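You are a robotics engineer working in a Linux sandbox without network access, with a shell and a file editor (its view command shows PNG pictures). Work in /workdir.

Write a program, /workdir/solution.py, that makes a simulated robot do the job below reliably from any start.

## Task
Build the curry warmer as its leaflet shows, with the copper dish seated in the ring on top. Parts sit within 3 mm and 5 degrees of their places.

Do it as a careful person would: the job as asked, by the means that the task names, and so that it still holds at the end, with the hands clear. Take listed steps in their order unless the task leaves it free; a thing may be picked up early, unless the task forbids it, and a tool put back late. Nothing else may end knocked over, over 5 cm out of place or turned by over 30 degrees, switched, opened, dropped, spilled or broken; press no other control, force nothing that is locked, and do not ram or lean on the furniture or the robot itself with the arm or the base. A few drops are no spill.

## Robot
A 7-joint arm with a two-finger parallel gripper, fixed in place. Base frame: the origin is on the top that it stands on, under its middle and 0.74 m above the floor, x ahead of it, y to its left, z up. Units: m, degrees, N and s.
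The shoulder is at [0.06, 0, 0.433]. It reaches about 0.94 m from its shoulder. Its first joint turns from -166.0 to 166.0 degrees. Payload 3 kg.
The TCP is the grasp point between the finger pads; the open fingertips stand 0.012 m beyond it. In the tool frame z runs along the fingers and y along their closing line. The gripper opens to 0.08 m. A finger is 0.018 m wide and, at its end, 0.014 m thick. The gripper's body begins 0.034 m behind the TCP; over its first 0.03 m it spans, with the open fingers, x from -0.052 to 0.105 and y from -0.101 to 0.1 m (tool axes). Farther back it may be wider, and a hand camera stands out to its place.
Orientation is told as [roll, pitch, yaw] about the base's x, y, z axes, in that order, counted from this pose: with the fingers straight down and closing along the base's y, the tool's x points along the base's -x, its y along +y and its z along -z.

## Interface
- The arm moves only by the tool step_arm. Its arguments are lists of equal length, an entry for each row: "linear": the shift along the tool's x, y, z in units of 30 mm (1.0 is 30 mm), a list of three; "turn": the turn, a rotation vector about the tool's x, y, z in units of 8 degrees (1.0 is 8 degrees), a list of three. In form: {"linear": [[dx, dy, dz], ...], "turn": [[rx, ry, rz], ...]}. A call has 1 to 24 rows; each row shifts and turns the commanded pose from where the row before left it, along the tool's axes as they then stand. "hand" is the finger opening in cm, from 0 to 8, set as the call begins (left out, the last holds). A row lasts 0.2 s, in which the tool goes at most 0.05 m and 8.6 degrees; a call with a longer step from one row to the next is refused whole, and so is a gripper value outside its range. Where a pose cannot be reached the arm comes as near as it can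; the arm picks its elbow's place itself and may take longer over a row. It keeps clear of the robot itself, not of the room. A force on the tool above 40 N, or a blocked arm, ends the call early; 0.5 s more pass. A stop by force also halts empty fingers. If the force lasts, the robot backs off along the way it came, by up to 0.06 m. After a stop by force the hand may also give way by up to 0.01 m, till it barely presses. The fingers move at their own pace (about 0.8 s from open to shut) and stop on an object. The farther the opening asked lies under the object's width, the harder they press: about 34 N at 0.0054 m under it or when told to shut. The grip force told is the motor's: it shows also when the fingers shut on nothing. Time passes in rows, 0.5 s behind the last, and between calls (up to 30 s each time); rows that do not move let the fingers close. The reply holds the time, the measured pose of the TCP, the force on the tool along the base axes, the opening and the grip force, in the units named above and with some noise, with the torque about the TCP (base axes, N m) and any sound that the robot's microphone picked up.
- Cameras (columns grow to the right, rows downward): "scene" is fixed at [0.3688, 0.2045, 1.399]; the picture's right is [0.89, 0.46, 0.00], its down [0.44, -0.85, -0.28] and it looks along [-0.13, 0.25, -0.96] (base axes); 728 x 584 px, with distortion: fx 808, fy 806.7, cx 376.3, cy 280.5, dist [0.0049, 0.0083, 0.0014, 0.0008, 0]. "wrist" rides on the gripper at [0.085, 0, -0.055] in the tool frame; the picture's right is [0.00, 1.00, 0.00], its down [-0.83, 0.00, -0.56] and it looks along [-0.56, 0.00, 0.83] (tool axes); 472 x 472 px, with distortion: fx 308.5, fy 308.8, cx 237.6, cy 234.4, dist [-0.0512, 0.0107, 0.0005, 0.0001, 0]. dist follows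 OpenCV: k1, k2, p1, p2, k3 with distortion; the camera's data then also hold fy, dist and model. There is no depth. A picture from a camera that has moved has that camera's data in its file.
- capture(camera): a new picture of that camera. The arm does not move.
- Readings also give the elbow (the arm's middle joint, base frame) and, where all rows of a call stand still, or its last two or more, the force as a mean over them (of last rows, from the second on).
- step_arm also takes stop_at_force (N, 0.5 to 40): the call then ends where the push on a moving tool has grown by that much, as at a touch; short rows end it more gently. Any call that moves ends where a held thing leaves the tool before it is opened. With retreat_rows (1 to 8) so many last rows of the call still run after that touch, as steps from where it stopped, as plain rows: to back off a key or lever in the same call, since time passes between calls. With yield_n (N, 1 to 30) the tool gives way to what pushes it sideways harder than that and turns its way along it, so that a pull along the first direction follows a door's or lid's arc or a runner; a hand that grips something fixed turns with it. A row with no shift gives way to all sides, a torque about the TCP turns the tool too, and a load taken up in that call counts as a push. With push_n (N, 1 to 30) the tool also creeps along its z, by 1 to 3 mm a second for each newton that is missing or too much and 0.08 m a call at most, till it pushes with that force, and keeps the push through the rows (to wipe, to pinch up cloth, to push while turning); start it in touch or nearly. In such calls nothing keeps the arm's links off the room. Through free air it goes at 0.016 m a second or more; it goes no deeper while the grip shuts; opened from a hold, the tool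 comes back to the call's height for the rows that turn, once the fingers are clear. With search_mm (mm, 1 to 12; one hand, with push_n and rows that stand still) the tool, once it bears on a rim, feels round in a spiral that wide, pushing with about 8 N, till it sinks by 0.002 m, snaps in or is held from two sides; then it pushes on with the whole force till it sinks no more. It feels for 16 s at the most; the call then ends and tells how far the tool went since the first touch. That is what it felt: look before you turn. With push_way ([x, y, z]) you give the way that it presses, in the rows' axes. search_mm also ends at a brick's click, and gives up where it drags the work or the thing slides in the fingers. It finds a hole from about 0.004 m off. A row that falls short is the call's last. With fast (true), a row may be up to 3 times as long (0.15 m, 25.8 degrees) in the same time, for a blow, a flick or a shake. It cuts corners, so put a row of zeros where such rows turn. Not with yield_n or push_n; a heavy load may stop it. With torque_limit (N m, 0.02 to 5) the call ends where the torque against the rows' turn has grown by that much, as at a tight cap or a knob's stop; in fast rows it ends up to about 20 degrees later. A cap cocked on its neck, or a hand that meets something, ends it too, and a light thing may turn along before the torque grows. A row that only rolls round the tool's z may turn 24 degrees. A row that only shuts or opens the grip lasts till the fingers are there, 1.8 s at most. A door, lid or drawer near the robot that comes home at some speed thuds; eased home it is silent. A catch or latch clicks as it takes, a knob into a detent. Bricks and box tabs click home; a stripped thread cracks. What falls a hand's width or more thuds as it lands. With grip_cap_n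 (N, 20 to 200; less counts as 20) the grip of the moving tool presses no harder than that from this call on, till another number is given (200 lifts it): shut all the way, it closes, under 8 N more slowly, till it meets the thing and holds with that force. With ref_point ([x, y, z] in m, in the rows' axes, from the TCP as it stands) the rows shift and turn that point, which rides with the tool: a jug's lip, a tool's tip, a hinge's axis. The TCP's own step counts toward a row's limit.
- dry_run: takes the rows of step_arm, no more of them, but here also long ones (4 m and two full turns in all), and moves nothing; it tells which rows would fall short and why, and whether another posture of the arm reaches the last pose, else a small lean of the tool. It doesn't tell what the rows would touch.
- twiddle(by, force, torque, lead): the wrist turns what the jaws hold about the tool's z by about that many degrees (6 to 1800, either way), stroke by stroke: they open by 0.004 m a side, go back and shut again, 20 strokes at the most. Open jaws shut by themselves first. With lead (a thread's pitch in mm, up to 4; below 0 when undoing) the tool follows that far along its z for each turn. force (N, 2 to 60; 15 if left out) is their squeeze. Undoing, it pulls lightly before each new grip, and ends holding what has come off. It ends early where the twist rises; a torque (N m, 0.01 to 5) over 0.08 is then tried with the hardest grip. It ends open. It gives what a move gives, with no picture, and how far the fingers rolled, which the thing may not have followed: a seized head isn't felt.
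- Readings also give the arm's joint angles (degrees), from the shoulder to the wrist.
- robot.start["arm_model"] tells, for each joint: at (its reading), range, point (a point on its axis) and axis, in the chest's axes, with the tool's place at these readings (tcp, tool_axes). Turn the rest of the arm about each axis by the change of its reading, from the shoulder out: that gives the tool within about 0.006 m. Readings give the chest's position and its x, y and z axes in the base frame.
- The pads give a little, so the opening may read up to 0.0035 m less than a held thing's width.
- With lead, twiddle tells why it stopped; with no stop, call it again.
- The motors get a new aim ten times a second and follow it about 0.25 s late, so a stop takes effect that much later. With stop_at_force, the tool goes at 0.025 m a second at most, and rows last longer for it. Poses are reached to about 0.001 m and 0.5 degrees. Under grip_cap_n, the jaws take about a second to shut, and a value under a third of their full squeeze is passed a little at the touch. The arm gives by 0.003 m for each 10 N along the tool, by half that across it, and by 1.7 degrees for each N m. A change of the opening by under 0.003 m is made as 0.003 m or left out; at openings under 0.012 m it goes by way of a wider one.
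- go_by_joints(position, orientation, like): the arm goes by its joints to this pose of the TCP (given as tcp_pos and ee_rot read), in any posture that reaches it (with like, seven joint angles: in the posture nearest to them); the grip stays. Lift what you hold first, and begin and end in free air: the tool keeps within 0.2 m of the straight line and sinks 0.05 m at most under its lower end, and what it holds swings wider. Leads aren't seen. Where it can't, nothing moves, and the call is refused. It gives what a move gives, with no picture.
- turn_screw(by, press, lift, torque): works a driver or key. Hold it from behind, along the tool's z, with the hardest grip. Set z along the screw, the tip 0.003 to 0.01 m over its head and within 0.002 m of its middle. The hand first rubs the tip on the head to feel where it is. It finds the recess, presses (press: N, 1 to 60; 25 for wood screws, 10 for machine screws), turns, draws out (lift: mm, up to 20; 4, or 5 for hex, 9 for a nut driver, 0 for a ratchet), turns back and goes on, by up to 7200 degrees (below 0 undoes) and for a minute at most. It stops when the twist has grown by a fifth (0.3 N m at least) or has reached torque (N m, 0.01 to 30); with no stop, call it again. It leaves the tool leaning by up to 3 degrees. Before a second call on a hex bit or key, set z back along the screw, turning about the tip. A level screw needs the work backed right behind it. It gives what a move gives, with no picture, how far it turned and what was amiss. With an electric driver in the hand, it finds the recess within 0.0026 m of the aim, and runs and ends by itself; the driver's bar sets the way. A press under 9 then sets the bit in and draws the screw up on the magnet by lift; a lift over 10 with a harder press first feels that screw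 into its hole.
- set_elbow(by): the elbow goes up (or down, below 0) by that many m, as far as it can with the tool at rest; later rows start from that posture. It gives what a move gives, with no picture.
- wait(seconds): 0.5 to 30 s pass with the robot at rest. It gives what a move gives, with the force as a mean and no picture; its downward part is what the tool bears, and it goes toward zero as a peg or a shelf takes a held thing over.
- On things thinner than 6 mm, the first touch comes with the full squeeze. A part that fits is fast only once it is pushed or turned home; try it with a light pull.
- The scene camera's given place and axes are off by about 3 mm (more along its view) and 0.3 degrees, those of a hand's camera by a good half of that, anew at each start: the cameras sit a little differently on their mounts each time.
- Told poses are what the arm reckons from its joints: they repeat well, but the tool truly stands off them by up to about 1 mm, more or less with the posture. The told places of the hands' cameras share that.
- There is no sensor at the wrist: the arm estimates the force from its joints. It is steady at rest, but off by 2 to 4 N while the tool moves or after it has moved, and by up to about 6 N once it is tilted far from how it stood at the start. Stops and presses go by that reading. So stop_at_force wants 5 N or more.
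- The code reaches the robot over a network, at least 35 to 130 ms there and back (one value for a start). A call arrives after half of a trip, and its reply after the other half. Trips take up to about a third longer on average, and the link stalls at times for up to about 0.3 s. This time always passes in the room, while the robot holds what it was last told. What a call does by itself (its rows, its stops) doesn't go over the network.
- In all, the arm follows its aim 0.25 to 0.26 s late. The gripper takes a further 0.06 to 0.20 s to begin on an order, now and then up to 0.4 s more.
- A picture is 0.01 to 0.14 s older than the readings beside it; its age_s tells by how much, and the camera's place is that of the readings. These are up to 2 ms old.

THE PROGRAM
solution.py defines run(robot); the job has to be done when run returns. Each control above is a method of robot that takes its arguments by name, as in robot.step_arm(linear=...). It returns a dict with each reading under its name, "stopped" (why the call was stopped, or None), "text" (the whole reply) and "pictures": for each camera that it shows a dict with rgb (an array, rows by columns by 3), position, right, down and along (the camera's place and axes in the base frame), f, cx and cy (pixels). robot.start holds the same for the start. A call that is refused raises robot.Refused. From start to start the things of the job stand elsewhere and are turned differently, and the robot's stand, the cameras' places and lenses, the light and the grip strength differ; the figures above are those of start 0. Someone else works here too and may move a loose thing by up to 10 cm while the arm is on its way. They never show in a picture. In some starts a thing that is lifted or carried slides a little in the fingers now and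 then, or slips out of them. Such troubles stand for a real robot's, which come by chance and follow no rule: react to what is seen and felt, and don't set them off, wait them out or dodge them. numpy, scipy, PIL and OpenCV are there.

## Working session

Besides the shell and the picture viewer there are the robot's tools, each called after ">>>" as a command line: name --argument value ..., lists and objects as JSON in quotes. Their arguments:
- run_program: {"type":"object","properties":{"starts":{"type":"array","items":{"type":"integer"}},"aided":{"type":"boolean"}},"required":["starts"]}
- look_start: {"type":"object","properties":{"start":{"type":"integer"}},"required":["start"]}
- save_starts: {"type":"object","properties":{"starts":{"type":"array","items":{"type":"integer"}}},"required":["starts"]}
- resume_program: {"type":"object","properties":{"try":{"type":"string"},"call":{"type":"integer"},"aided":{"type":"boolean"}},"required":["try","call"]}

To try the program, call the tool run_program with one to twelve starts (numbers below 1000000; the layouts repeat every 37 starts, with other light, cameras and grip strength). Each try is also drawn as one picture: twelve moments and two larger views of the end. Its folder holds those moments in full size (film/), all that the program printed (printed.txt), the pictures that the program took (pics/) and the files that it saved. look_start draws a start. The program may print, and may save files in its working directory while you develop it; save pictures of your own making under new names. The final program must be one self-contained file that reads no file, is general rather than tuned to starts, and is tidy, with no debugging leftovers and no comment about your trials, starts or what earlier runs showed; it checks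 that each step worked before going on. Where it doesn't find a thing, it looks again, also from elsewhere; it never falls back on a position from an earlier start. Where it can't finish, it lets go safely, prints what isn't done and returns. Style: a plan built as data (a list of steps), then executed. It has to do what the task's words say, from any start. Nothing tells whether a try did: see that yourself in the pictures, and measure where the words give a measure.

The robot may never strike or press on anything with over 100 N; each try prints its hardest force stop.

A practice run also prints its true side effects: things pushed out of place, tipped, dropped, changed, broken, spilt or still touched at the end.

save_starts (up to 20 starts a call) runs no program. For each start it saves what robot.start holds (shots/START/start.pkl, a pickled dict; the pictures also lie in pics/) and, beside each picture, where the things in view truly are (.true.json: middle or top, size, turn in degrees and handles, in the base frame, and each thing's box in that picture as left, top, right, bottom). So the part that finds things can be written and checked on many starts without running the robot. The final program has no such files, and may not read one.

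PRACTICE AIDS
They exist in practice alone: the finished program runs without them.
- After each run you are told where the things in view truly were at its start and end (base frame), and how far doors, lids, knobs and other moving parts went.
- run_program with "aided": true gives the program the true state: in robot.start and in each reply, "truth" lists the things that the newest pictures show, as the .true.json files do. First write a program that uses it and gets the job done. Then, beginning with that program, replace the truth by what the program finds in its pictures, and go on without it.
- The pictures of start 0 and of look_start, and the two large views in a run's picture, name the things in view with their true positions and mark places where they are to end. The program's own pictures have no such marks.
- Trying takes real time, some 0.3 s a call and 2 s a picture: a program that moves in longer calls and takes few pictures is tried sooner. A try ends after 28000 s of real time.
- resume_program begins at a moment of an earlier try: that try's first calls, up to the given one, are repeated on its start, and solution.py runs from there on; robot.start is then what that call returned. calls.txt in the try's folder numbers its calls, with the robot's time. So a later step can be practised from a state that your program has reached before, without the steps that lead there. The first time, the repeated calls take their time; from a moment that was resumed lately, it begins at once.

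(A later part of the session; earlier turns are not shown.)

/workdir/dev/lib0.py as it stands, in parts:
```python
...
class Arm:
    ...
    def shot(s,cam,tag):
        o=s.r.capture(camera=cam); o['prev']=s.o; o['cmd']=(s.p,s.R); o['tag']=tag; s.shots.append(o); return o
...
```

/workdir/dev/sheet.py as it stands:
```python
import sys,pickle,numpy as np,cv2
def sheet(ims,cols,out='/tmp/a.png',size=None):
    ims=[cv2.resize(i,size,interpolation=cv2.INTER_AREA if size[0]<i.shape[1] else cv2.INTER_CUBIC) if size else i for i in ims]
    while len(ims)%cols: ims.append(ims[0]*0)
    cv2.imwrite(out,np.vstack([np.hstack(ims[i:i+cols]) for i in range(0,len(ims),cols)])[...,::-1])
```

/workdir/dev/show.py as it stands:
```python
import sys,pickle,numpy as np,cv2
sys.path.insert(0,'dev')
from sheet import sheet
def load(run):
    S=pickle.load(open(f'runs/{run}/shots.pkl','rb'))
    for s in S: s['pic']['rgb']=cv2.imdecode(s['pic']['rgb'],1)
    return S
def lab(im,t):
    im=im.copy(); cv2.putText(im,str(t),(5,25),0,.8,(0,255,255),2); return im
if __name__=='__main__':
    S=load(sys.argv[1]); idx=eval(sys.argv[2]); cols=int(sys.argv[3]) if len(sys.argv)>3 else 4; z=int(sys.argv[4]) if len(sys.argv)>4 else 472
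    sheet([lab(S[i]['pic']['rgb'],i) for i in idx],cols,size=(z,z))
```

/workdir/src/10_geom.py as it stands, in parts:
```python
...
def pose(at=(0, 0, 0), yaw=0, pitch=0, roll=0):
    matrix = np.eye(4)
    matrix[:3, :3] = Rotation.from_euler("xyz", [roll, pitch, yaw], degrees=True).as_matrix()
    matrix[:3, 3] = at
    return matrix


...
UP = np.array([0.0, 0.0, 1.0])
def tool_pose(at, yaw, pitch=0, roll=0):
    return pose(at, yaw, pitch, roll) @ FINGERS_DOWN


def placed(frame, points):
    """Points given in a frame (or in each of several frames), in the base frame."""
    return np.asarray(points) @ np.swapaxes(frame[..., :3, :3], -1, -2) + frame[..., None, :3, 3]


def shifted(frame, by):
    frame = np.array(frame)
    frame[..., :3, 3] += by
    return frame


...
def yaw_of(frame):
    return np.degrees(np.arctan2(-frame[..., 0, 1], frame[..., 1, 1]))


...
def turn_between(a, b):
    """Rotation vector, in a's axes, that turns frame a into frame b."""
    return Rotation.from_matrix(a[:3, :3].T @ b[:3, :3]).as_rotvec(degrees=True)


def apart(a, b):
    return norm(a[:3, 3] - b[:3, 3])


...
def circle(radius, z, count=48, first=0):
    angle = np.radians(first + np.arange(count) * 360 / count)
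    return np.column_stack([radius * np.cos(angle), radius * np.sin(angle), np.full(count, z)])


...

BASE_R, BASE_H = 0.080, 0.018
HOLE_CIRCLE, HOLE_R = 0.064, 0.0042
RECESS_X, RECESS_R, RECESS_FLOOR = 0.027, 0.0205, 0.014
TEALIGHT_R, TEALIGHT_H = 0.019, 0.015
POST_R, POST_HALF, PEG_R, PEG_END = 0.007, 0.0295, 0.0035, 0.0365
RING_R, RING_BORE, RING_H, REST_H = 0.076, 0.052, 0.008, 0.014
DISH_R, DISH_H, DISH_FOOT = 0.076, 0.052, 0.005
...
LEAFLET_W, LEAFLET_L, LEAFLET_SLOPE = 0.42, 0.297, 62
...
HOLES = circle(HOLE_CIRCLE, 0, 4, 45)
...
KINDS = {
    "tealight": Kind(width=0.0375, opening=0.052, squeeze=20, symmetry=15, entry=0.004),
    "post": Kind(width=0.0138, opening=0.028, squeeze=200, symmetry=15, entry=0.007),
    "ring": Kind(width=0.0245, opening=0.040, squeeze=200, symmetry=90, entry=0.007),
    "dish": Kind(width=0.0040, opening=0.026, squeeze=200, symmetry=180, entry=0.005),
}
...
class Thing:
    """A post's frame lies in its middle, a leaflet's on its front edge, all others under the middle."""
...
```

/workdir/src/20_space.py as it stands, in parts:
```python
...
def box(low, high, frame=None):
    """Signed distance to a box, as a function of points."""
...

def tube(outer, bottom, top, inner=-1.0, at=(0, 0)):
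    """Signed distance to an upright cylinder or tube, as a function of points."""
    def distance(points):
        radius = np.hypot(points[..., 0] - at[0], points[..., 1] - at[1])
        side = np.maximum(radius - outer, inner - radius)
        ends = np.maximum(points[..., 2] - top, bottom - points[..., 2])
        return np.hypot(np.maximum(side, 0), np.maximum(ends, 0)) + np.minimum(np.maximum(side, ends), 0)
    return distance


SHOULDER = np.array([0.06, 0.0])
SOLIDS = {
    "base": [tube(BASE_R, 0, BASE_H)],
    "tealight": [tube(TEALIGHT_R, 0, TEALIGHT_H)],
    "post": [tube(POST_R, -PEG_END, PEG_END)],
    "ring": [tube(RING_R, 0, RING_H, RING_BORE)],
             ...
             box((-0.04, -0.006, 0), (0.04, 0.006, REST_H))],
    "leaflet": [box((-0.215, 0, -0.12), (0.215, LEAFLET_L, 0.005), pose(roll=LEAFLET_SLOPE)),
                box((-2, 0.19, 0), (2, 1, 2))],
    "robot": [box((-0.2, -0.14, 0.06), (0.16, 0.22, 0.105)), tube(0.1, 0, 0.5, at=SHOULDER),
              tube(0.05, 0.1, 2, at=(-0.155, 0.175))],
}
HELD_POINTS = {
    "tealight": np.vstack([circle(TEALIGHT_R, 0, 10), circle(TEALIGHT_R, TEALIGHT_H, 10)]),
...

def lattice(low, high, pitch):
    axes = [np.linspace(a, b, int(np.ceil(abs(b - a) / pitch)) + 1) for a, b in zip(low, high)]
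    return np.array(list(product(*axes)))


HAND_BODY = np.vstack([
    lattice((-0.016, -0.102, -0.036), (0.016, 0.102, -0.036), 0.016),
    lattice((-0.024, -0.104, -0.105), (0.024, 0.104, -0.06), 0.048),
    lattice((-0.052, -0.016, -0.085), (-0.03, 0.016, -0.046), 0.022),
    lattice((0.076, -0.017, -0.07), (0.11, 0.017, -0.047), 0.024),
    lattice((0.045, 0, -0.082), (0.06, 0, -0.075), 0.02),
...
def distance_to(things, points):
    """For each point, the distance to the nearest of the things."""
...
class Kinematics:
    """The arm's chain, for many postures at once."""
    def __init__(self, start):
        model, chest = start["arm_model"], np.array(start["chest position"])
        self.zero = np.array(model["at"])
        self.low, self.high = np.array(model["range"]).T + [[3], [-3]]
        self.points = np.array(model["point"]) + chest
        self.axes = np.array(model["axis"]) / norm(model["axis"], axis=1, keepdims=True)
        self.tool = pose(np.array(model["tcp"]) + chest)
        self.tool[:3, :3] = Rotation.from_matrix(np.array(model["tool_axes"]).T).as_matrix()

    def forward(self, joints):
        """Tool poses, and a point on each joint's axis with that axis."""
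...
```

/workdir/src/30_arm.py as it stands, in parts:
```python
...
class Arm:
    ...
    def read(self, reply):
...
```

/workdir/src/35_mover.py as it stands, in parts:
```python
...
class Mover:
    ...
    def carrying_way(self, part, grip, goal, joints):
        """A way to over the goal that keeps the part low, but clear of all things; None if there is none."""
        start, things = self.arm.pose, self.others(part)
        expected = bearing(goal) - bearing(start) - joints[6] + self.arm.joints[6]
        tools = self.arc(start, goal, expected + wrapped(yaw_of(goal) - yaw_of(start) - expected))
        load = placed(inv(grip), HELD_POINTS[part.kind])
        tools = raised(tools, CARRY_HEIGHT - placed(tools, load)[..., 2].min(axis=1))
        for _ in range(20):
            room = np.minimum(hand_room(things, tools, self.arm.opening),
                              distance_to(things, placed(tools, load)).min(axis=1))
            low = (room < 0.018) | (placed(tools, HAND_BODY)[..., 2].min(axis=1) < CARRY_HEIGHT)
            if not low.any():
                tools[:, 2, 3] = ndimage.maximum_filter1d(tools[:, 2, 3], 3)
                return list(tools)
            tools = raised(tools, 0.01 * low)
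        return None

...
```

```bash
cd /workdir && python - <<'E'
s=open('src/20_space.py').read()
a=s.index('HELD_POINTS = {'); b=s.index('def lattice'); c=s.index('HAND_BODY = np')
lat=s[b:c]
clouds='''CLOUDS = {
    "base": np.vstack([circle(BASE_R, 0, 24), circle(BASE_R, BASE_H, 24)]),
    "tealight": np.vstack([circle(TEALIGHT_R, 0, 10), circle(TEALIGHT_R, TEALIGHT_H, 10)]),
    "post": np.vstack([circle(POST_R, z, 6) for z in np.linspace(-PEG_END, PEG_END, 5)]),
    "ring": np.vstack([circle(RING_R, 0, 32), circle(RING_BORE, 0, 24), circle(0.025, 0, 8)]),
    "dish": np.vstack([circle(0.025, 0, 8), circle(0.055, 0, 24), circle(DISH_R, 0.03, 32), circle(DISH_R, DISH_H, 16),
                       lattice((-0.106, -0.026, 0.065), (0.106, 0.026, 0.065), 1)]),
    "leaflet": placed(LEAFLET_FACE, lattice((-0.225, -0.005, 0), (0.225, LEAFLET_L + 0.01, 0), 0.04)),
    "robot": lattice(*ROBOT_PLATE, 0.04),
}
'''
s=s[:a]+clouds+s[c:]
s=s.replace('SHOULDER = np.array([0.06, 0.0])\n',lat+'''SHOULDER = np.array([0.06, 0.0])
ROBOT_PLATE = (-0.196, -0.136, 0.068), (0.156, 0.216, 0.101)
LEAFLET_FACE = pose(roll=LEAFLET_SLOPE)
''').replace('pose(roll=LEAFLET_SLOPE)),','LEAFLET_FACE),').replace('box((-0.2, -0.14, 0.06), (0.16, 0.22, 0.105))','box(*ROBOT_PLATE)')
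open('src/20_space.py','w').write(s)
s=open('src/35_mover.py').read().replace('HELD_POINTS','CLOUDS'); open('src/35_mover.py','w').write(s)
E
cat > src/40_vision.py <<'E'
# ---------------------------------------------------------------- pictures

def ramp(value, zero, one):
    return np.clip((value - zero) / (one - zero), 0, 1)


class Camera:
    """What has been learnt about a camera: how it sits on its mount, and the table's colour in it."""

    def __init__(self):
        self.mount = np.eye(4)
        self.wood, self.wood_share = None, 0.0

    def tones(self, rgb):
        """Brightness, redness and yellowness of each pixel, as logarithms relative to the table's wood."""
        red, green, blue = cv2.split(np.log(cv2.GaussianBlur(rgb.astype(np.float32), (0, 0), 0.8) + 4))
        tones = np.dstack([(red + green) / 2, red - green, green - blue])
        light, redness, yellowness = cv2.split(tones)
        wooden = (redness > 0) & (yellowness > np.maximum(redness, 0.25)) & (yellowness < 0.8) & (light > np.log(50))
        if self.wood is None or wooden.mean() > self.wood_share:
            self.wood_share = 1.0 if wooden.mean() > 0.3 else wooden.mean()
            self.wood = np.median(tones[wooden] if wooden.any() else tones.reshape(-1, 3), axis=0)
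        return cv2.split(tones - self.wood)


class Picture:
    """One picture with its geometry, its maps of the parts' colours and its edges."""

    def __init__(self, shot, camera):
        self.camera, self.rgb = camera, np.asarray(shot["rgb"])
        self.told = pose(shot["position"])
        self.told[:3, :3] = Rotation.from_matrix(np.transpose([shot["right"], shot["down"], shot["along"]])).as_matrix()
        self.focal, self.middle = (shot["f"], shot.get("fy", shot["f"])), (shot["cx"], shot["cy"])
        self.distortion = [float(k) for k in shot.get("dist", np.zeros(5))]
        self.clear = np.ones(self.rgb.shape[:2], np.float32)
        light, redness, yellowness = camera.tones(self.rgb)
        grey = ramp(yellowness, -0.07, -0.17) * ramp(redness, 0.25, 0.12)
        self.colours = {
            "grey": grey,
            "dark": grey * ramp(light, -0.3, -0.7),
            "paper": grey * ramp(light, -0.35, -0.1),
            "wood": ramp(np.hypot(redness, yellowness), 0.16, 0.08),
            "wax": ramp(redness, 0.2, 0.45) * ramp(yellowness, 0.1, -0.05),
            "brass": ramp(yellowness, 0.22, 0.5) * ramp(yellowness - 1.3 * redness, 0.05, 0.25),
        }
        red, green, blue = cv2.split(np.log(cv2.GaussianBlur(self.rgb.astype(np.float32), (0, 0), 0.9) + 30))
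        shades = np.dstack([(red + green + blue) / 3, 1.5 * (red - green), 1.5 * (green - blue)])
        self.slopes = [cv2.Sobel(shades, -1, *order, scale=1 / 8) for order in ((1, 0), (0, 1))]

    @property
    def frame(self):
        return self.told @ self.camera.mount

    def project(self, points):
        """Pixels of the points; those behind the camera land far outside the picture."""
        frame = self.frame.astype(points.dtype)
        right, down, ahead = np.moveaxis((points - frame[:3, 3]) @ frame[:3, :3], -1, 0)
        x, y = right / np.maximum(ahead, 1e-3), down / np.maximum(ahead, 1e-3)
        k1, k2, p1, p2, k3 = self.distortion
        r2 = np.minimum(x * x + y * y, 2)
        radial = 1 + r2 * (k1 + r2 * (k2 + r2 * k3)) + 2 * np.clip(p1 * y + p2 * x, -0.1, 0.1)
        return np.stack([(x * radial + p2 * r2) * self.focal[0] + self.middle[0],
                         (y * radial + p1 * r2) * self.focal[1] + self.middle[1]], axis=-1)

    def without(self, clouds):
        """The map of usable pixels, less those that the convex hull of each cloud of points covers."""
        clear = self.clear.copy()
        for cloud in clouds:
            cloud = cloud[placed(inv(self.frame), cloud)[:, 2] > 0.01]
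            if len(cloud):
                hull = cv2.convexHull(np.round(self.project(cloud)).astype(np.int32))
                cv2.fillConvexPoly(clear, hull, 0)
                cv2.polylines(clear, [hull], True, 0, 5)
        return clear

    def across(self, points, tangents):
        """Pixels of edge points, and the unit normals of the edges there."""
        pixels = self.project(points)
        along = self.project(points + 1e-4 * tangents) - pixels
        return pixels, along[..., ::-1] * (1, -1) / (norm(along, axis=-1, keepdims=True) + 1e-12)

    def contrast(self, pixels, normals):
        """How much more the picture changes along the normals than across them."""
        by_x, by_y = (sampled(slope, pixels) for slope in self.slopes)
        x, y = normals[..., :1], normals[..., 1:]
        return np.maximum(norm(by_x * x + by_y * y, axis=-1) - norm(by_x * y - by_y * x, axis=-1), 0)


def sampled(image, pixels):
    """Values of an image at an array of pixels; zero outside it."""
    flat = pixels.reshape(-1, 2).astype(np.float32)
    padded = np.resize(flat, (len(flat) // 1000 + 1, 1000, 2))
    values = cv2.remap(image, np.clip(padded, -9, 9999), None, cv2.INTER_LINEAR)
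    return values.reshape(-1, *image.shape[2:])[:len(flat)].reshape(pixels.shape[:-1] + image.shape[2:])


# ---------------------------------------------------------------- how the things look

@dataclass(frozen=True)
class Look:
    patches: list      # (colour, weight, points): where a colour is expected or, with a weight below 0, is not
    rims: list = ()    # (radius, middle, number of points) of each circular edge
    wall: tuple = ()   # (radius, bottom, top) of a cylinder whose sides show as edges
    marks: tuple = ()  # a patch that tells how the thing is turned about its axis
    grid: float = 0.01


def on_face(xs, ys):
    return placed(LEAFLET_FACE, list(product(xs, ys, [0])))


HANDLES = np.array([(side * x, y, z) for side in (1, -1) for x, y, z in
                    [(0.102, y, 0.061) for y in (-0.012, -0.004, 0.004, 0.012)]
                    + [(x, y, z) for x, z in ((0.084, 0.049), (0.09, 0.053), (0.096, 0.057)) for y in (-0.02, 0.02)]])
LOOKS = {
    "base": Look([("grey", 0.5, np.vstack([circle(0.072, BASE_H, 16), circle(0.052, BASE_H, 8)])),
                  ("dark", 0.5, circle(0.06, BASE_H, 12)), ("grey", -1, circle(0.096, 0.009, 16))],
                 [(BASE_R, (0, 0, BASE_H), 72), (BASE_R, (0, 0, 0), 72)]
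                 + [(HOLE_R, hole + BASE_H * UP, 12) for hole in HOLES]
                 + [(RECESS_R, (x, 0, BASE_H), 20) for x in (RECESS_X, -RECESS_X)]),
    "tealight": Look([("wax", 1, np.vstack([circle(0.013, TEALIGHT_H, 10), circle(0.006, TEALIGHT_H, 4)])),
                      ("wax", -1.5, circle(0.028, TEALIGHT_H, 16))],
                     [(TEALIGHT_R - 0.0005, (0, 0, TEALIGHT_H), 40)], grid=0.005),
    "post": Look([("brass", 1, lattice((0, 0, -0.026), (0, 0, 0.026), 0.006)),
                  ("brass", -0.7, np.vstack([circle(0.016, z, 6, 1000 * z) for z in (-0.02, 0, 0.02)])),
                  ("brass", -0.3, np.array([(0, 0, -0.047), (0, 0, 0.047)]))],
                 [(POST_R, (0, 0, end * POST_HALF), 20) for end in (1, -1)]
                 + [(PEG_R - 0.0007, (0, 0, end * PEG_END), 10) for end in (1, -1)],
                 wall=(POST_R, -0.027, 0.027), grid=0.005),
    "ring": Look([("grey", 1, circle(0.064, RING_H, 20)), ("grey", -0.6, circle(0.038, RING_H, 12)),
                  ("grey", -0.6, circle(0.09, RING_H, 16))],
                 [(radius, (0, 0, z), 72) for radius in (RING_R, RING_BORE) for z in (0, RING_H)]
                 + [(HOLE_R, hole + RING_H * UP, 16) for hole in HOLES], grid=0.008),
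    "dish": Look([("grey", 1, np.vstack([circle(0.063, DISH_H, 16), circle(0.03, DISH_H, 8)])),
                  ("dark", -0.4, circle(0.05, DISH_H, 12)), ("grey", -0.8, circle(0.088, DISH_H, 16))],
                 [(DISH_R, (0, 0, DISH_H), 90), (DISH_R - 0.003, (0, 0, DISH_H), 90), (0.055, (0, 0, 0.009), 48)],
                 marks=("brass", 0.5, HANDLES)),
    "leaflet": Look([("paper", 0.5, on_face(np.linspace(-0.19, 0.19, 12), (0.012,))),
                     ("paper", 0.5, on_face((-0.2, 0.2), (0.03, 0.08, 0.13, 0.18, 0.23))),
                     ("wood", -1, on_face(np.linspace(-0.16, 0.16, 5), (0.03, 0.12, 0.22))),
                     ("paper", -0.6, lattice((-0.19, -0.015, 0), (0.19, -0.015, 0), 0.04)),
                     ("paper", -0.4, on_face((-0.228, 0.228), (0.01, 0.04, 0.08, 0.13)))], grid=0.015),
}


def colour_score(patches, poses, pictures, clear):
    """How well the colours agree with a thing at each of the poses; about 1 at best."""
    score = 0
    for colour, weight, points in patches:
        spots = placed(poses.astype(np.float32), points.astype(np.float32))
        found = shown = 0
        for picture, usable in zip(pictures, clear):
            values = sampled(np.dstack([picture.colours[colour] * usable, usable]), picture.project(spots))
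            found, shown = found + values[..., 0].mean(axis=-1), shown + values[..., 1].mean(axis=-1)
        score = score + weight * found / np.maximum(shown, 0.7)
    return score


def likely_poses(kind, stances, middle, reach, pictures, known, most):
    """The poses, among the stances at all places within reach of the middle, that suit the colours best."""
    look = LOOKS[kind]
    clear = [picture.without(placed(thing.pose, CLOUDS[thing.kind]) for thing in known) for picture in pictures]
    steps = np.arange(-reach, reach, look.grid)
    places = np.stack(np.meshgrid(steps, steps, [0]), axis=-1).reshape(-1, 3)
    places = places[norm(places, axis=1) < reach] + (*middle[:2], 0)
    colour, _, points = look.patches[0]
    poses = []
    for stance in stances:
        spread = shifted(np.tile(stance, (len(places), 1, 1)), places)
        poses.append(spread[colour_score([(colour, 1, points[1::len(points) // 3])], spread, pictures, clear) > 0.3])
    poses, best = np.concatenate(poses), []
    scores = colour_score(look.patches, poses, pictures, clear) if len(poses) else np.zeros(1)
    while len(best) < most and scores.max() > 0.15:
        best.append((poses[scores.argmax()], scores.max()))
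        scores[norm(poses[:, :3, 3] - best[-1][0][:3, 3], axis=1) < 4 * look.grid] = 0
    return best


def edges(kind, eye):
    """Points on a thing's edges, with their tangents, as seen from an eye; all in the thing's frame."""
    look = LOOKS[kind]
    points = [circle(radius, 0, count) + middle for radius, middle, count in look.rims]
    tangents = [circle(1, 0, count, 90) for _, _, count in look.rims]
    if look.wall and norm(eye[:2]) > 2 * look.wall[0]:
        radius, bottom, top = look.wall
        for side in (1, -1):
            angle = np.degrees(np.arctan2(eye[1], eye[0]) + side * np.arccos(radius / norm(eye[:2])))
            points.append(circle(radius, 0, 1, angle) + np.outer(np.linspace(bottom, top, 20), UP))
            tangents.append(np.tile(UP, (20, 1)))
    return np.vstack(points), np.vstack(tangents)


def visible_edges(thing, picture, others):
    """The edges that neither the thing itself nor the others hide in the picture."""
    eye = picture.frame[:3, 3]
    points, tangents = edges(thing.kind, placed(inv(thing.pose), [eye])[0])
    spots = placed(thing.pose, points)
    sights = (eye - spots) / norm(eye - spots, axis=1, keepdims=True)
    lengths = np.r_[0.0015, 0.003, 0.005:min(0.2, 0.7 * norm(eye - thing.pose[:3, 3])):0.005]
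    rays = spots + lengths[:, None, None] * sights
    near = [other for other in others if distance_to([other], rays[:, ::8]).min() < 0.03]
    shown = ((distance_to([thing], rays).min(axis=0) > -0.0002) & (distance_to(near, rays[2:]).min(axis=0) > 0.0005)
             & (sampled(picture.clear, picture.project(spots)) > 0.99))
    return points[shown], tangents[shown]


def sharpness(contrast):
    return contrast / (contrast + 0.025)


def edge_score(poses, pictures, outlines):
    """The share of the outlines, one for each picture, that lies on edges for each of the poses."""
    found = []
    for picture, (points, tangents) in zip(pictures, outlines):
        pixels, normals = picture.across(placed(poses, points), tangents @ np.swapaxes(poses[..., :3, :3], -1, -2))
        found.append(np.max([sharpness(picture.contrast(pixels + off * normals, normals)) for off in (-1, 0, 1)], axis=0))
    found = np.concatenate(found, axis=-1)
    return found.sum(axis=-1) / max(found.shape[-1], 20)


def nearest_edges(picture, pixels, normals, window):
    """How far along each normal the most likely edge lies, in pixels, and how sharp it is."""
    offsets = np.arange(-2 * window - 1, 2 * window + 1.1, 0.5)
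    probes = pixels[:, None] + offsets[:, None] * normals[:, None]
    profile = ndimage.gaussian_filter1d(picture.contrast(probes, normals[:, None]), 1, axis=1)
    before, here, after = profile[:, :-2], profile[:, 1:-1], profile[:, 2:]
    peaks = sharpness(here) * (here > before) * (here >= after) * (sampled(picture.clear, probes[:, 1:-1]) > 0.99)
    best = np.arange(len(pixels)), np.argmax(peaks ** 2 * np.exp(-0.5 * (offsets[1:-1] / window) ** 2), axis=1)
    between = 0.25 * (after - before)[best] / np.maximum((2 * here - before - after)[best], 1e-6)
    return offsets[1:-1][best[1]] + np.clip(between, -0.25, 0.25), peaks[best]


def motion(twist):
    frame = pose(twist[:3])
    frame[:3, :3] = Rotation.from_rotvec(twist[3:], degrees=True).as_matrix()
    return frame


def by_twist(frame, points, slopes):
    """Turns slopes by the points' positions into slopes by a shift and a turn in the frame's axes."""
    turning = np.radians(np.cross(points - frame[:3, 3], slopes))
    return np.hstack([slopes @ frame[:3, :3], turning @ frame[:3, :3]])


def fit(thing, pictures, others, freedom, about=None, reach=0.005, camera_freedom=(0,) * 6):
    """Moves the thing till its edges lie on those in the pictures, and returns its edge score.

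    `freedom` tells by how much it may be off along and round the axes of `about` (its own, if None).
    With `camera_freedom`, the camera's place on its mount is fitted too.
    """
    about = thing.pose if about is None else about
    scale, total = np.r_[freedom, camera_freedom], np.zeros(12)
    for turn, share in enumerate((1, 1, 0.7, 0.5, 0.35, 0.25, 0.15, 0.1, 0.1)):
        if turn % 4 == 0:
            outlines = [visible_edges(thing, picture, others) for picture in pictures]
        rows, misses = [np.eye(12)], [-total]
        for picture, (points, tangents) in zip(pictures, outlines):
            if len(points):
                points = placed(thing.pose, points)
                pixels, normals = picture.across(points, tangents @ thing.pose[:3, :3].T)
                slopes = np.sum((picture.project(points + 1e-5 * np.eye(3)[:, None]) - pixels) * normals, axis=-1).T / 1e-5
                window = max(1.2, share * reach * np.median(norm(slopes, axis=1)))
                miss, sharp = nearest_edges(picture, pixels, normals, window)
                weight = sharp / np.hypot(window, 1.5 * miss)
                rows.append(np.hstack([by_twist(about, points, slopes), -by_twist(picture.frame, points, slopes)])
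                            * scale * weight[:, None])
                misses.append(miss * weight)
        change = np.linalg.lstsq(np.vstack(rows), np.concatenate(misses), rcond=None)[0]
        total += change
        thing.pose = about @ motion((change * scale)[:6]) @ inv(about) @ thing.pose
        pictures[0].camera.mount = pictures[0].camera.mount @ motion((change * scale)[6:])
    return float(edge_score(thing.pose, pictures, outlines))


def turn_to_marks(thing, pictures, others):
    """Turns the thing about its axis till its holes, recesses or handles lie where the pictures show them."""
    look = LOOKS[thing.kind]
    poses = thing.pose @ np.array([pose(yaw=yaw) for yaw in np.arange(-90, 90, 1.0)])
    if look.marks:
        scores = colour_score([look.marks], poses, pictures, [picture.clear for picture in pictures])
    else:
        scores = edge_score(poses, pictures, [edges(thing.kind, UP)] * len(pictures))
    thing.pose = poses[ndimage.gaussian_filter1d(scores, 2 if look.marks else 1, mode="wrap").argmax()]


def arm_clouds(kinematics, joints, tool, opening):
    """Clouds of points whose hulls cover the fingers, the hand and the arm's links."""
    tip = lattice((-0.0105, -0.001, -0.012), (0.0105, 0.016, 0.013), 1)
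    shank = np.vstack([lattice((-0.0105, 0.005, 0), (0.0105, 0.018, 0), 1),
                       lattice((-0.013, 0.006, -0.04), (0.013, 0.05, -0.04), 1)])
    fingers = [placed(tool, (cloud + (0, opening / 2, 0)) * (1, side, 1)) for cloud in (tip, shank) for side in (1, -1)]
    joint_points = kinematics.forward(joints[None])[1][0]
    chain = [(*SHOULDER, 0.16), *joint_points[[1, 3, 5]], *placed(tool, [(0, 0, -0.26), (0, 0, -0.14)])]
    ball = np.vstack([circle(0.09, 0, 10), circle(0.055, 0.075, 6), circle(0.055, -0.075, 6)])
    return fingers, [placed(tool, HAND_BODY)] + [np.vstack([ball + a, ball + b]) for a, b in zip(chain, chain[1:])]


E
cat > dev/v.py <<'E'
import sys,json,time,pickle; sys.path.insert(0,'dev')
from show import *
for f in ('10_geom','20_space','30_arm','35_mover','40_vision'): exec(compile(open(f'src/{f}.py').read(),f,'exec'))
np.set_printoptions(precision=2,suppress=True,linewidth=200)
NAMES={'warmer base':'base','brass post':'post','red tealight':'tealight','top ring':'ring','copper curry dish':'dish','post holder':'holder','ring rest':'rest','curry warmer leaflet':'leaflet'}
def true_things(tr):
    return [Thing(NAMES[t['name']],pose([*t['centre'][:2],t['centre'][2] if t['name']=='brass post' else t['foot_top_z'][0]],t['yaw'],t['tilt'])@pose((0,-.0965 if 'leaf' in t['name'] else 0,0))) for t in tr or [] if t['name'] in NAMES]
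ROBOT=Thing('robot',pose())
KIN=Kinematics(pickle.load(open('shots/0/start.pkl','rb')))
def mkpic(pic,cam,name,st):
    p=Picture(pic,cam); r,pi,y=st['ee_rot']; p.tool=tool_pose(st['tcp_pos'],y,pi,r); p.opening=st['opening']
    f,a=arm_clouds(KIN,np.array(st['joint angles'],float),p.tool,st['opening'])
    p.clear=p.without(f+(a if name=='scene' else [])); return p
class Run:
    def __init__(s,name):
        s.name=name; s.S=load(name); s.cams={'wrist':Camera(),'scene':Camera()}; s.pic(0); s.pic(1); s.pic(3)
    def pic(s,i):
        x=s.S[i]; p=mkpic(x['pic'],s.cams[x['cam']],x['cam'],x['state']); p.true=true_things(x['truth']); p.i=i; return p
    def __len__(s): return len(s.S)
def draw(p,things,others=(),z=2,crop=None,mask=False):
    im=p.rgb.copy()
    if mask: im[p.clear<.5]//=2
    im=cv2.resize(im,None,fx=z,fy=z,interpolation=cv2.INTER_CUBIC); allp=[]
    for t in things:
        pts=visible_edges(t,p,[o for o in others if o is not t])[0] if LOOKS[t.kind].rims else np.vstack([x[2] for x in LOOKS[t.kind].patches[:2]])
        if LOOKS[t.kind].marks: pts=np.vstack([pts,LOOKS[t.kind].marks[2]])
        px=(p.project(placed(t.pose,pts))+.5)*z-.5; allp+=[q for q in px if 0<=q[0]<im.shape[1] and 0<=q[1]<im.shape[0]]
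        for q in px:
            if np.abs(q).max()<1e4: cv2.circle(im,tuple(int(v*16) for v in q),16,(0,255,255),-1,cv2.LINE_AA,4)
    if crop and allp:
        allp=np.array(allp); c=(allp.min(0)+allp.max(0))/2; h=int((allp.max(0)-allp.min(0)).max()+crop*z)
        im=cv2.getRectSubPix(im,(h,h),(float(round(c[0])),float(round(c[1]))))
    return im
RUNS=['009_start1','009_start2']+['010_start%d'%n for n in (4,5,8,10,14,19,21,36)]
def of(ts,k): return [t for t in ts if t.kind==k]
def calib(R,show=False):
    P=[R.pic(i) for i in (9,10,11)]; tb=of(P[0].true,'base')[0]; b=Thing('base',tb.pose.copy()); oth=[ROBOT]+[t for t in P[0].true if t.kind!='base']
    s=fit(b,P,oth,(.01,.01,.0005,0,0,5),camera_freedom=(.002,.002,.002,.2,.2,.2))
    if show: print(R.name,round(s,2),(b.pose-tb.pose)[:3,3]*1e3,round(yaw_of(b.pose)-yaw_of(tb.pose),2),R.cams['wrist'].mount[:3,3]*1e3,turn_between(np.eye(4),R.cams['wrist'].mount))
    return b,P
E
cat > /tmp/q.py <<'E'
exec(open('dev/v.py').read())
ims=[]
for r in RUNS:
    R=Run(r); t=time.time(); b,P=calib(R,True)
    if r in RUNS[2:4]: ims+=[draw(p,[b],z=3,crop=20,mask=True) for p in P]
print(time.time()-t)
sheet([(255*(i/255)**.7).astype('u1') for i in ims],3,size=(660,660))
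E
python /tmp/q.py
```

```text
009_start1 0.83 [ 0.33  0.16 -0.55] -0.23 [ 2.48  0.03 -4.69] [-0.11  0.02  0.  ]
009_start2 0.82 [ 0.12 -0.43 -0.46] -0.08 [-1.37  2.35 -2.33] [-0.08 -0.11 -0.03]
010_start4 0.81 [-1.04  0.13 -0.15] -0.01 [ 0.79  3.5  -0.61] [-0.11 -0.03 -0.01]
010_start5 0.8 [1.35 1.2  0.  ] 0.2 [-0.98 -1.46 -2.62] [-0.12 -0.03  0.01]
010_start8 0.82 [ 0.41  1.3  -0.11] 0.17 [-0.18  1.88 -1.21] [0.07 0.05 0.07]
010_start10 0.83 [ 0.25  0.58 -0.31] -0.61 [ 0.13  1.61 -1.93] [-0.03 -0.08 -0.03]
010_start14 0.78 [-1.85 -0.04  0.13] -0.61 [ 0.8  -0.32 -3.64] [-0.03 -0.02  0.01]
010_start19 0.81 [-1.67 -1.29 -0.56] 0.37 [ 0.46  0.4  -3.39] [-0.03 -0.02  0.  ]
010_start21 0.78 [ 0.88  0.9  -0.78] -0.53 [0.01 0.22 2.61] [-0.14  0.08  0.03]
010_start36 0.79 [-0.71 -0.8  -0.5 ] -0.64 [ 0.13  1.14 -3.11] [-0.15 -0.    0.03]
0.07033061981201172
```

View /tmp/a.png

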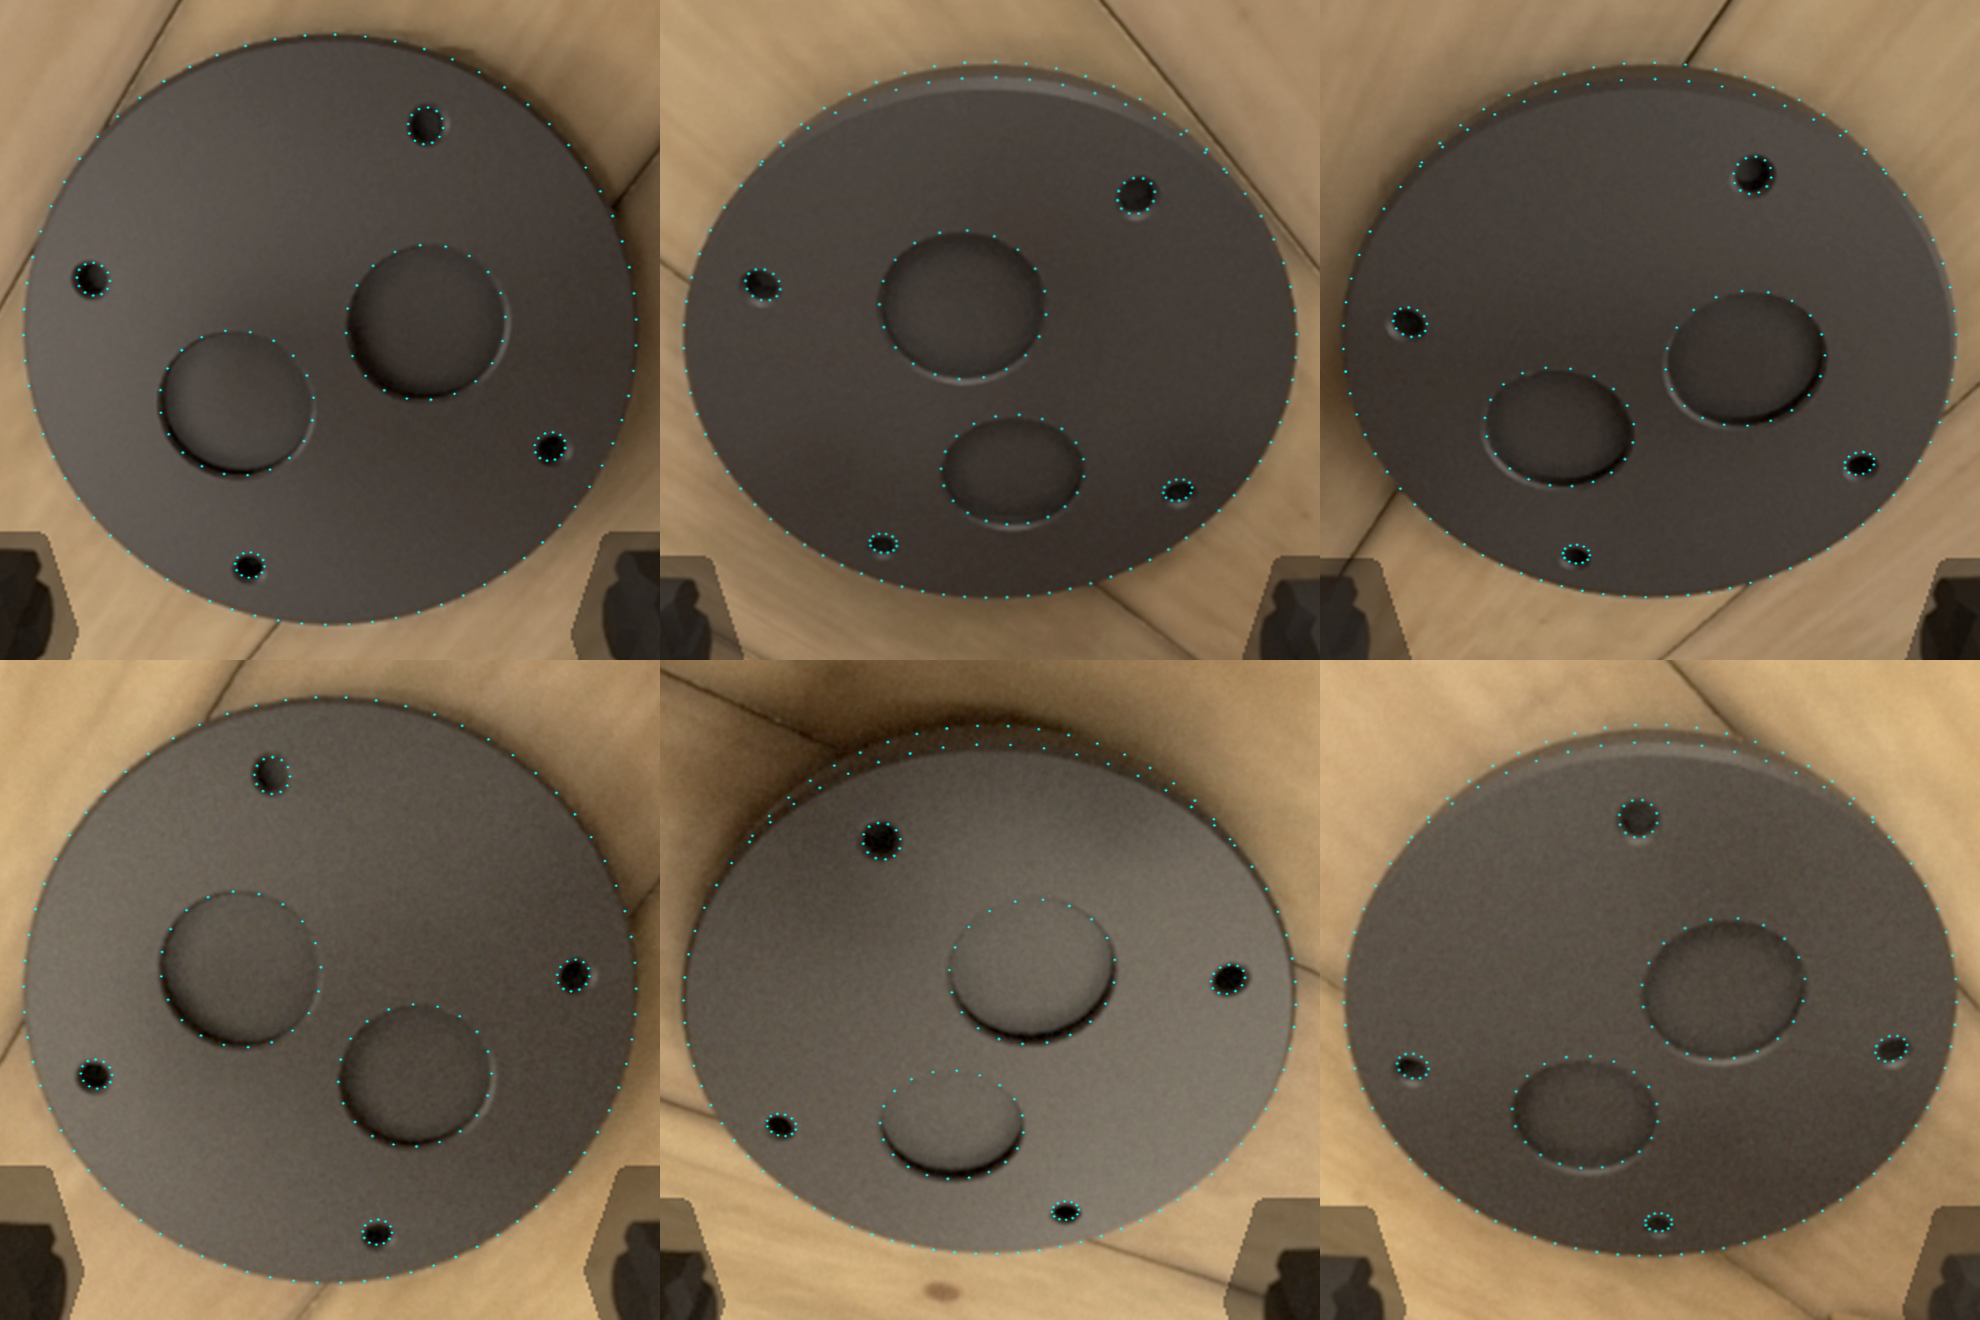

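```bash
cd /workdir && python - <<'E'
s=open('src/40_vision.py').read()
a=s.index('        red, green, blue = cv2.split(np.log(cv2.GaussianBlur(self.rgb'); b=s.index('    @property')
s=s[:a]+'''        red, green, blue = cv2.split(cv2.GaussianBlur(self.rgb.astype(np.float32), (0, 0), 0.8))
        shades = np.dstack([(red + green + blue) / 3, 1.3 * (red - green), 1.5 * (green - blue)])
        level = cv2.GaussianBlur(shades[..., 0], (0, 0), 6)[..., None] + 25
        self.slopes = [cv2.Sobel(shades, -1, *order, scale=1 / 8) / level for order in ((1, 0), (0, 1))]

'''+s[b:]
s=s.replace("[(BASE_R, (0, 0, BASE_H), 72), (BASE_R, (0, 0, 0), 72)]","[(BASE_R - BEVEL, (0, 0, BASE_H), 48), (BASE_R, (0, 0, BASE_H - BEVEL), 72), (BASE_R, (0, 0, 0), 48)]")
open('src/40_vision.py','w').write(s)
s=open('src/10_geom.py').read().replace("BASE_R, BASE_H = 0.080, 0.018","BASE_R, BASE_H, BEVEL = 0.080, 0.018, 0.003"); open('src/10_geom.py','w').write(s)
s=open('src/20_space.py').read()
s=s.replace('def tube(outer, bottom, top, inner=-1.0, at=(0, 0)):','def tube(outer, bottom, top, inner=-1.0, at=(0, 0), bevel=0.0):')
s=s.replace('''        return np.hypot(np.maximum(side, 0), np.maximum(ends, 0)) + np.minimum(np.maximum(side, ends), 0)
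''','''        plain = np.hypot(np.maximum(side, 0), np.maximum(ends, 0)) + np.minimum(np.maximum(side, ends), 0)
        return np.maximum(plain, 0.7 * (radius - outer + points[..., 2] - top + bevel))
''').replace('[tube(BASE_R, 0, BASE_H)]','[tube(BASE_R, 0, BASE_H, bevel=BEVEL)]').replace('"post": [tube(POST_R, -PEG_END, PEG_END)]','"post": [tube(POST_R, -POST_HALF, POST_HALF), tube(PEG_R - 0.0007, -PEG_END, PEG_END)]')
open('src/20_space.py','w').write(s)
E
cat >> dev/v.py <<'E'
def rimstats(acc,t,p,others,win=1.5):
    pts,tan=visible_edges(t,p,others)
    if not len(pts): return
    w=placed(t.pose,pts); px,n=p.across(w,tan@t.pose[:3,:3].T); sl=np.sum((p.project(w+1e-5*np.eye(3)[:,None])-px)*n,axis=-1).T/1e-5@t.pose[:3,:3]
    m,sh=nearest_edges(p,px,n,win); L=LOOKS[t.kind]
    for r,c,_ in L.rims:
        d=pts-c; k=(abs(norm(d[:,:2],axis=1)-r)<1e-6)&(abs(d[:,2])<1e-6)&(tan[:,2]==0)
        acc.setdefault((t.kind,round(r*1e3,1),round(float(c[2])*1e3,1)),[]).append(np.c_[(sl[k]*d[k]).sum(1)/r,sl[k,2],m[k],sh[k]])
    k=tan[:,2]==1
    if k.any(): acc.setdefault((t.kind,'wall'),[]).append(np.c_[(sl[k,:2]*pts[k,:2]).sum(1)/L.wall[0],sl[k,2],m[k],sh[k]])
def report(acc):
    for k,v in acc.items():
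        v=np.vstack(v)
        if len(v)<5: continue
        w=v[:,3]**2; x=np.linalg.lstsq(v[:,:2]*w[:,None],v[:,2]*w,rcond=1e-3)[0]; print(k,len(v),'dr,dz',x*1e3,'rms px %.2f sharp %.2f'%(np.sqrt(np.average((v[:,2]-v[:,:2]@x)**2,weights=w)),v[:,3].mean()))
def tagged(R):
    """indices of pictures by step and role, for attempts that went through"""
    out=[]; cur=None
    for l in open(f'runs/{R.name}/log.txt'):
        if l.startswith('STEP'): cur=[l[5:].strip(),[],True]; out.append(cur)
        elif l.startswith('TROUBLE'): cur[2]=False
        elif cur and ' PIC ' in l: cur[1].append(int(l.split()[2]))
    return [(n,[k for k in KINDS if k in n][0],dict(zip('over near grip lift hover low low_s down after after_s'.split(),i))) for n,i,ok in out if ok]
E
cat > /tmp/q.py <<'E'
exec(open('dev/v.py').read())
ims=[]; acc={}
for r in RUNS:
    R=Run(r); b,P=calib(R,True)
    for p in P: rimstats(acc,b,p,[])
    if r in (RUNS[0],RUNS[3]):
        for j,role in ((0,'low'),(2,'low'),(6,'near'),(7,'near')):
            n,k,I=tagged(R)[j]; p=R.pic(I[role]); t=min(of(p.true,k),key=lambda t:apart(t.pose,p.tool))
            ims.append(draw(p,[t],z=3,crop=30,mask=True))
report(acc)
sheet([(255*(i/255)**.7).astype('u1') for i in ims],4,size=(500,500))
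E
python /tmp/q.py
```

```text
009_start1 0.8 [ 0.02  0.16 -0.08] -0.26 [ 2.38  0.92 -1.89] [ 0.29  0.05 -0.  ]
009_start2 0.79 [ 0.21 -0.22  0.03] -0.11 [-1.47  3.19  0.38] [ 0.32 -0.09 -0.01]
010_start4 0.79 [-1.26  0.    0.13] -0.01 [0.89 4.02 2.38] [ 0.25 -0.05 -0.02]
010_start5 0.79 [0.99 1.14 0.18] 0.26 [-0.95 -0.95  0.56] [ 0.2  -0.01 -0.  ]
010_start8 0.8 [0.04 1.21 0.27] 0.15 [-0.03  2.39  1.82] [ 0.39 -0.    0.03]
010_start10 0.81 [-0.01  0.75  0.15] -0.57 [0.04 2.38 0.87] [ 0.34 -0.07 -0.01]
010_start14 0.76 [-2.    0.59  0.3 ] -0.72 [ 0.77  0.08 -0.02] [ 0.26 -0.01  0.01]
010_start19 0.78 [-1.86 -1.16 -0.18] 0.34 [ 0.42  1.05 -0.46] [ 0.32 -0.   -0.01]
010_start21 0.79 [0.79 1.05 0.  ] -0.56 [0.03 1.21 4.87] [0.16 0.11 0.05]
010_start36 0.79 [-0.83 -0.82  0.22] -0.66 [ 0.12  2.1  -0.58] [0.17 0.   0.04]
('base', 77.0, 18.0) 1440 dr,dz [ 1.07 -0.27] rms px 0.92 sharp 0.72
('base', 80.0, 15.0) 2001 dr,dz [-0.11  0.16] rms px 0.68 sharp 0.82
('base', 80.0, 0.0) 257 dr,dz [-0.62  0.74] rms px 0.87 sharp 0.77
('base', 4.2, 18.0) 1440 dr,dz [ 0.01 -0.75] rms px 1.01 sharp 0.81
('base', 20.5, 18.0) 1200 dr,dz [-0.09 -0.55] rms px 0.85 sharp 0.75
```

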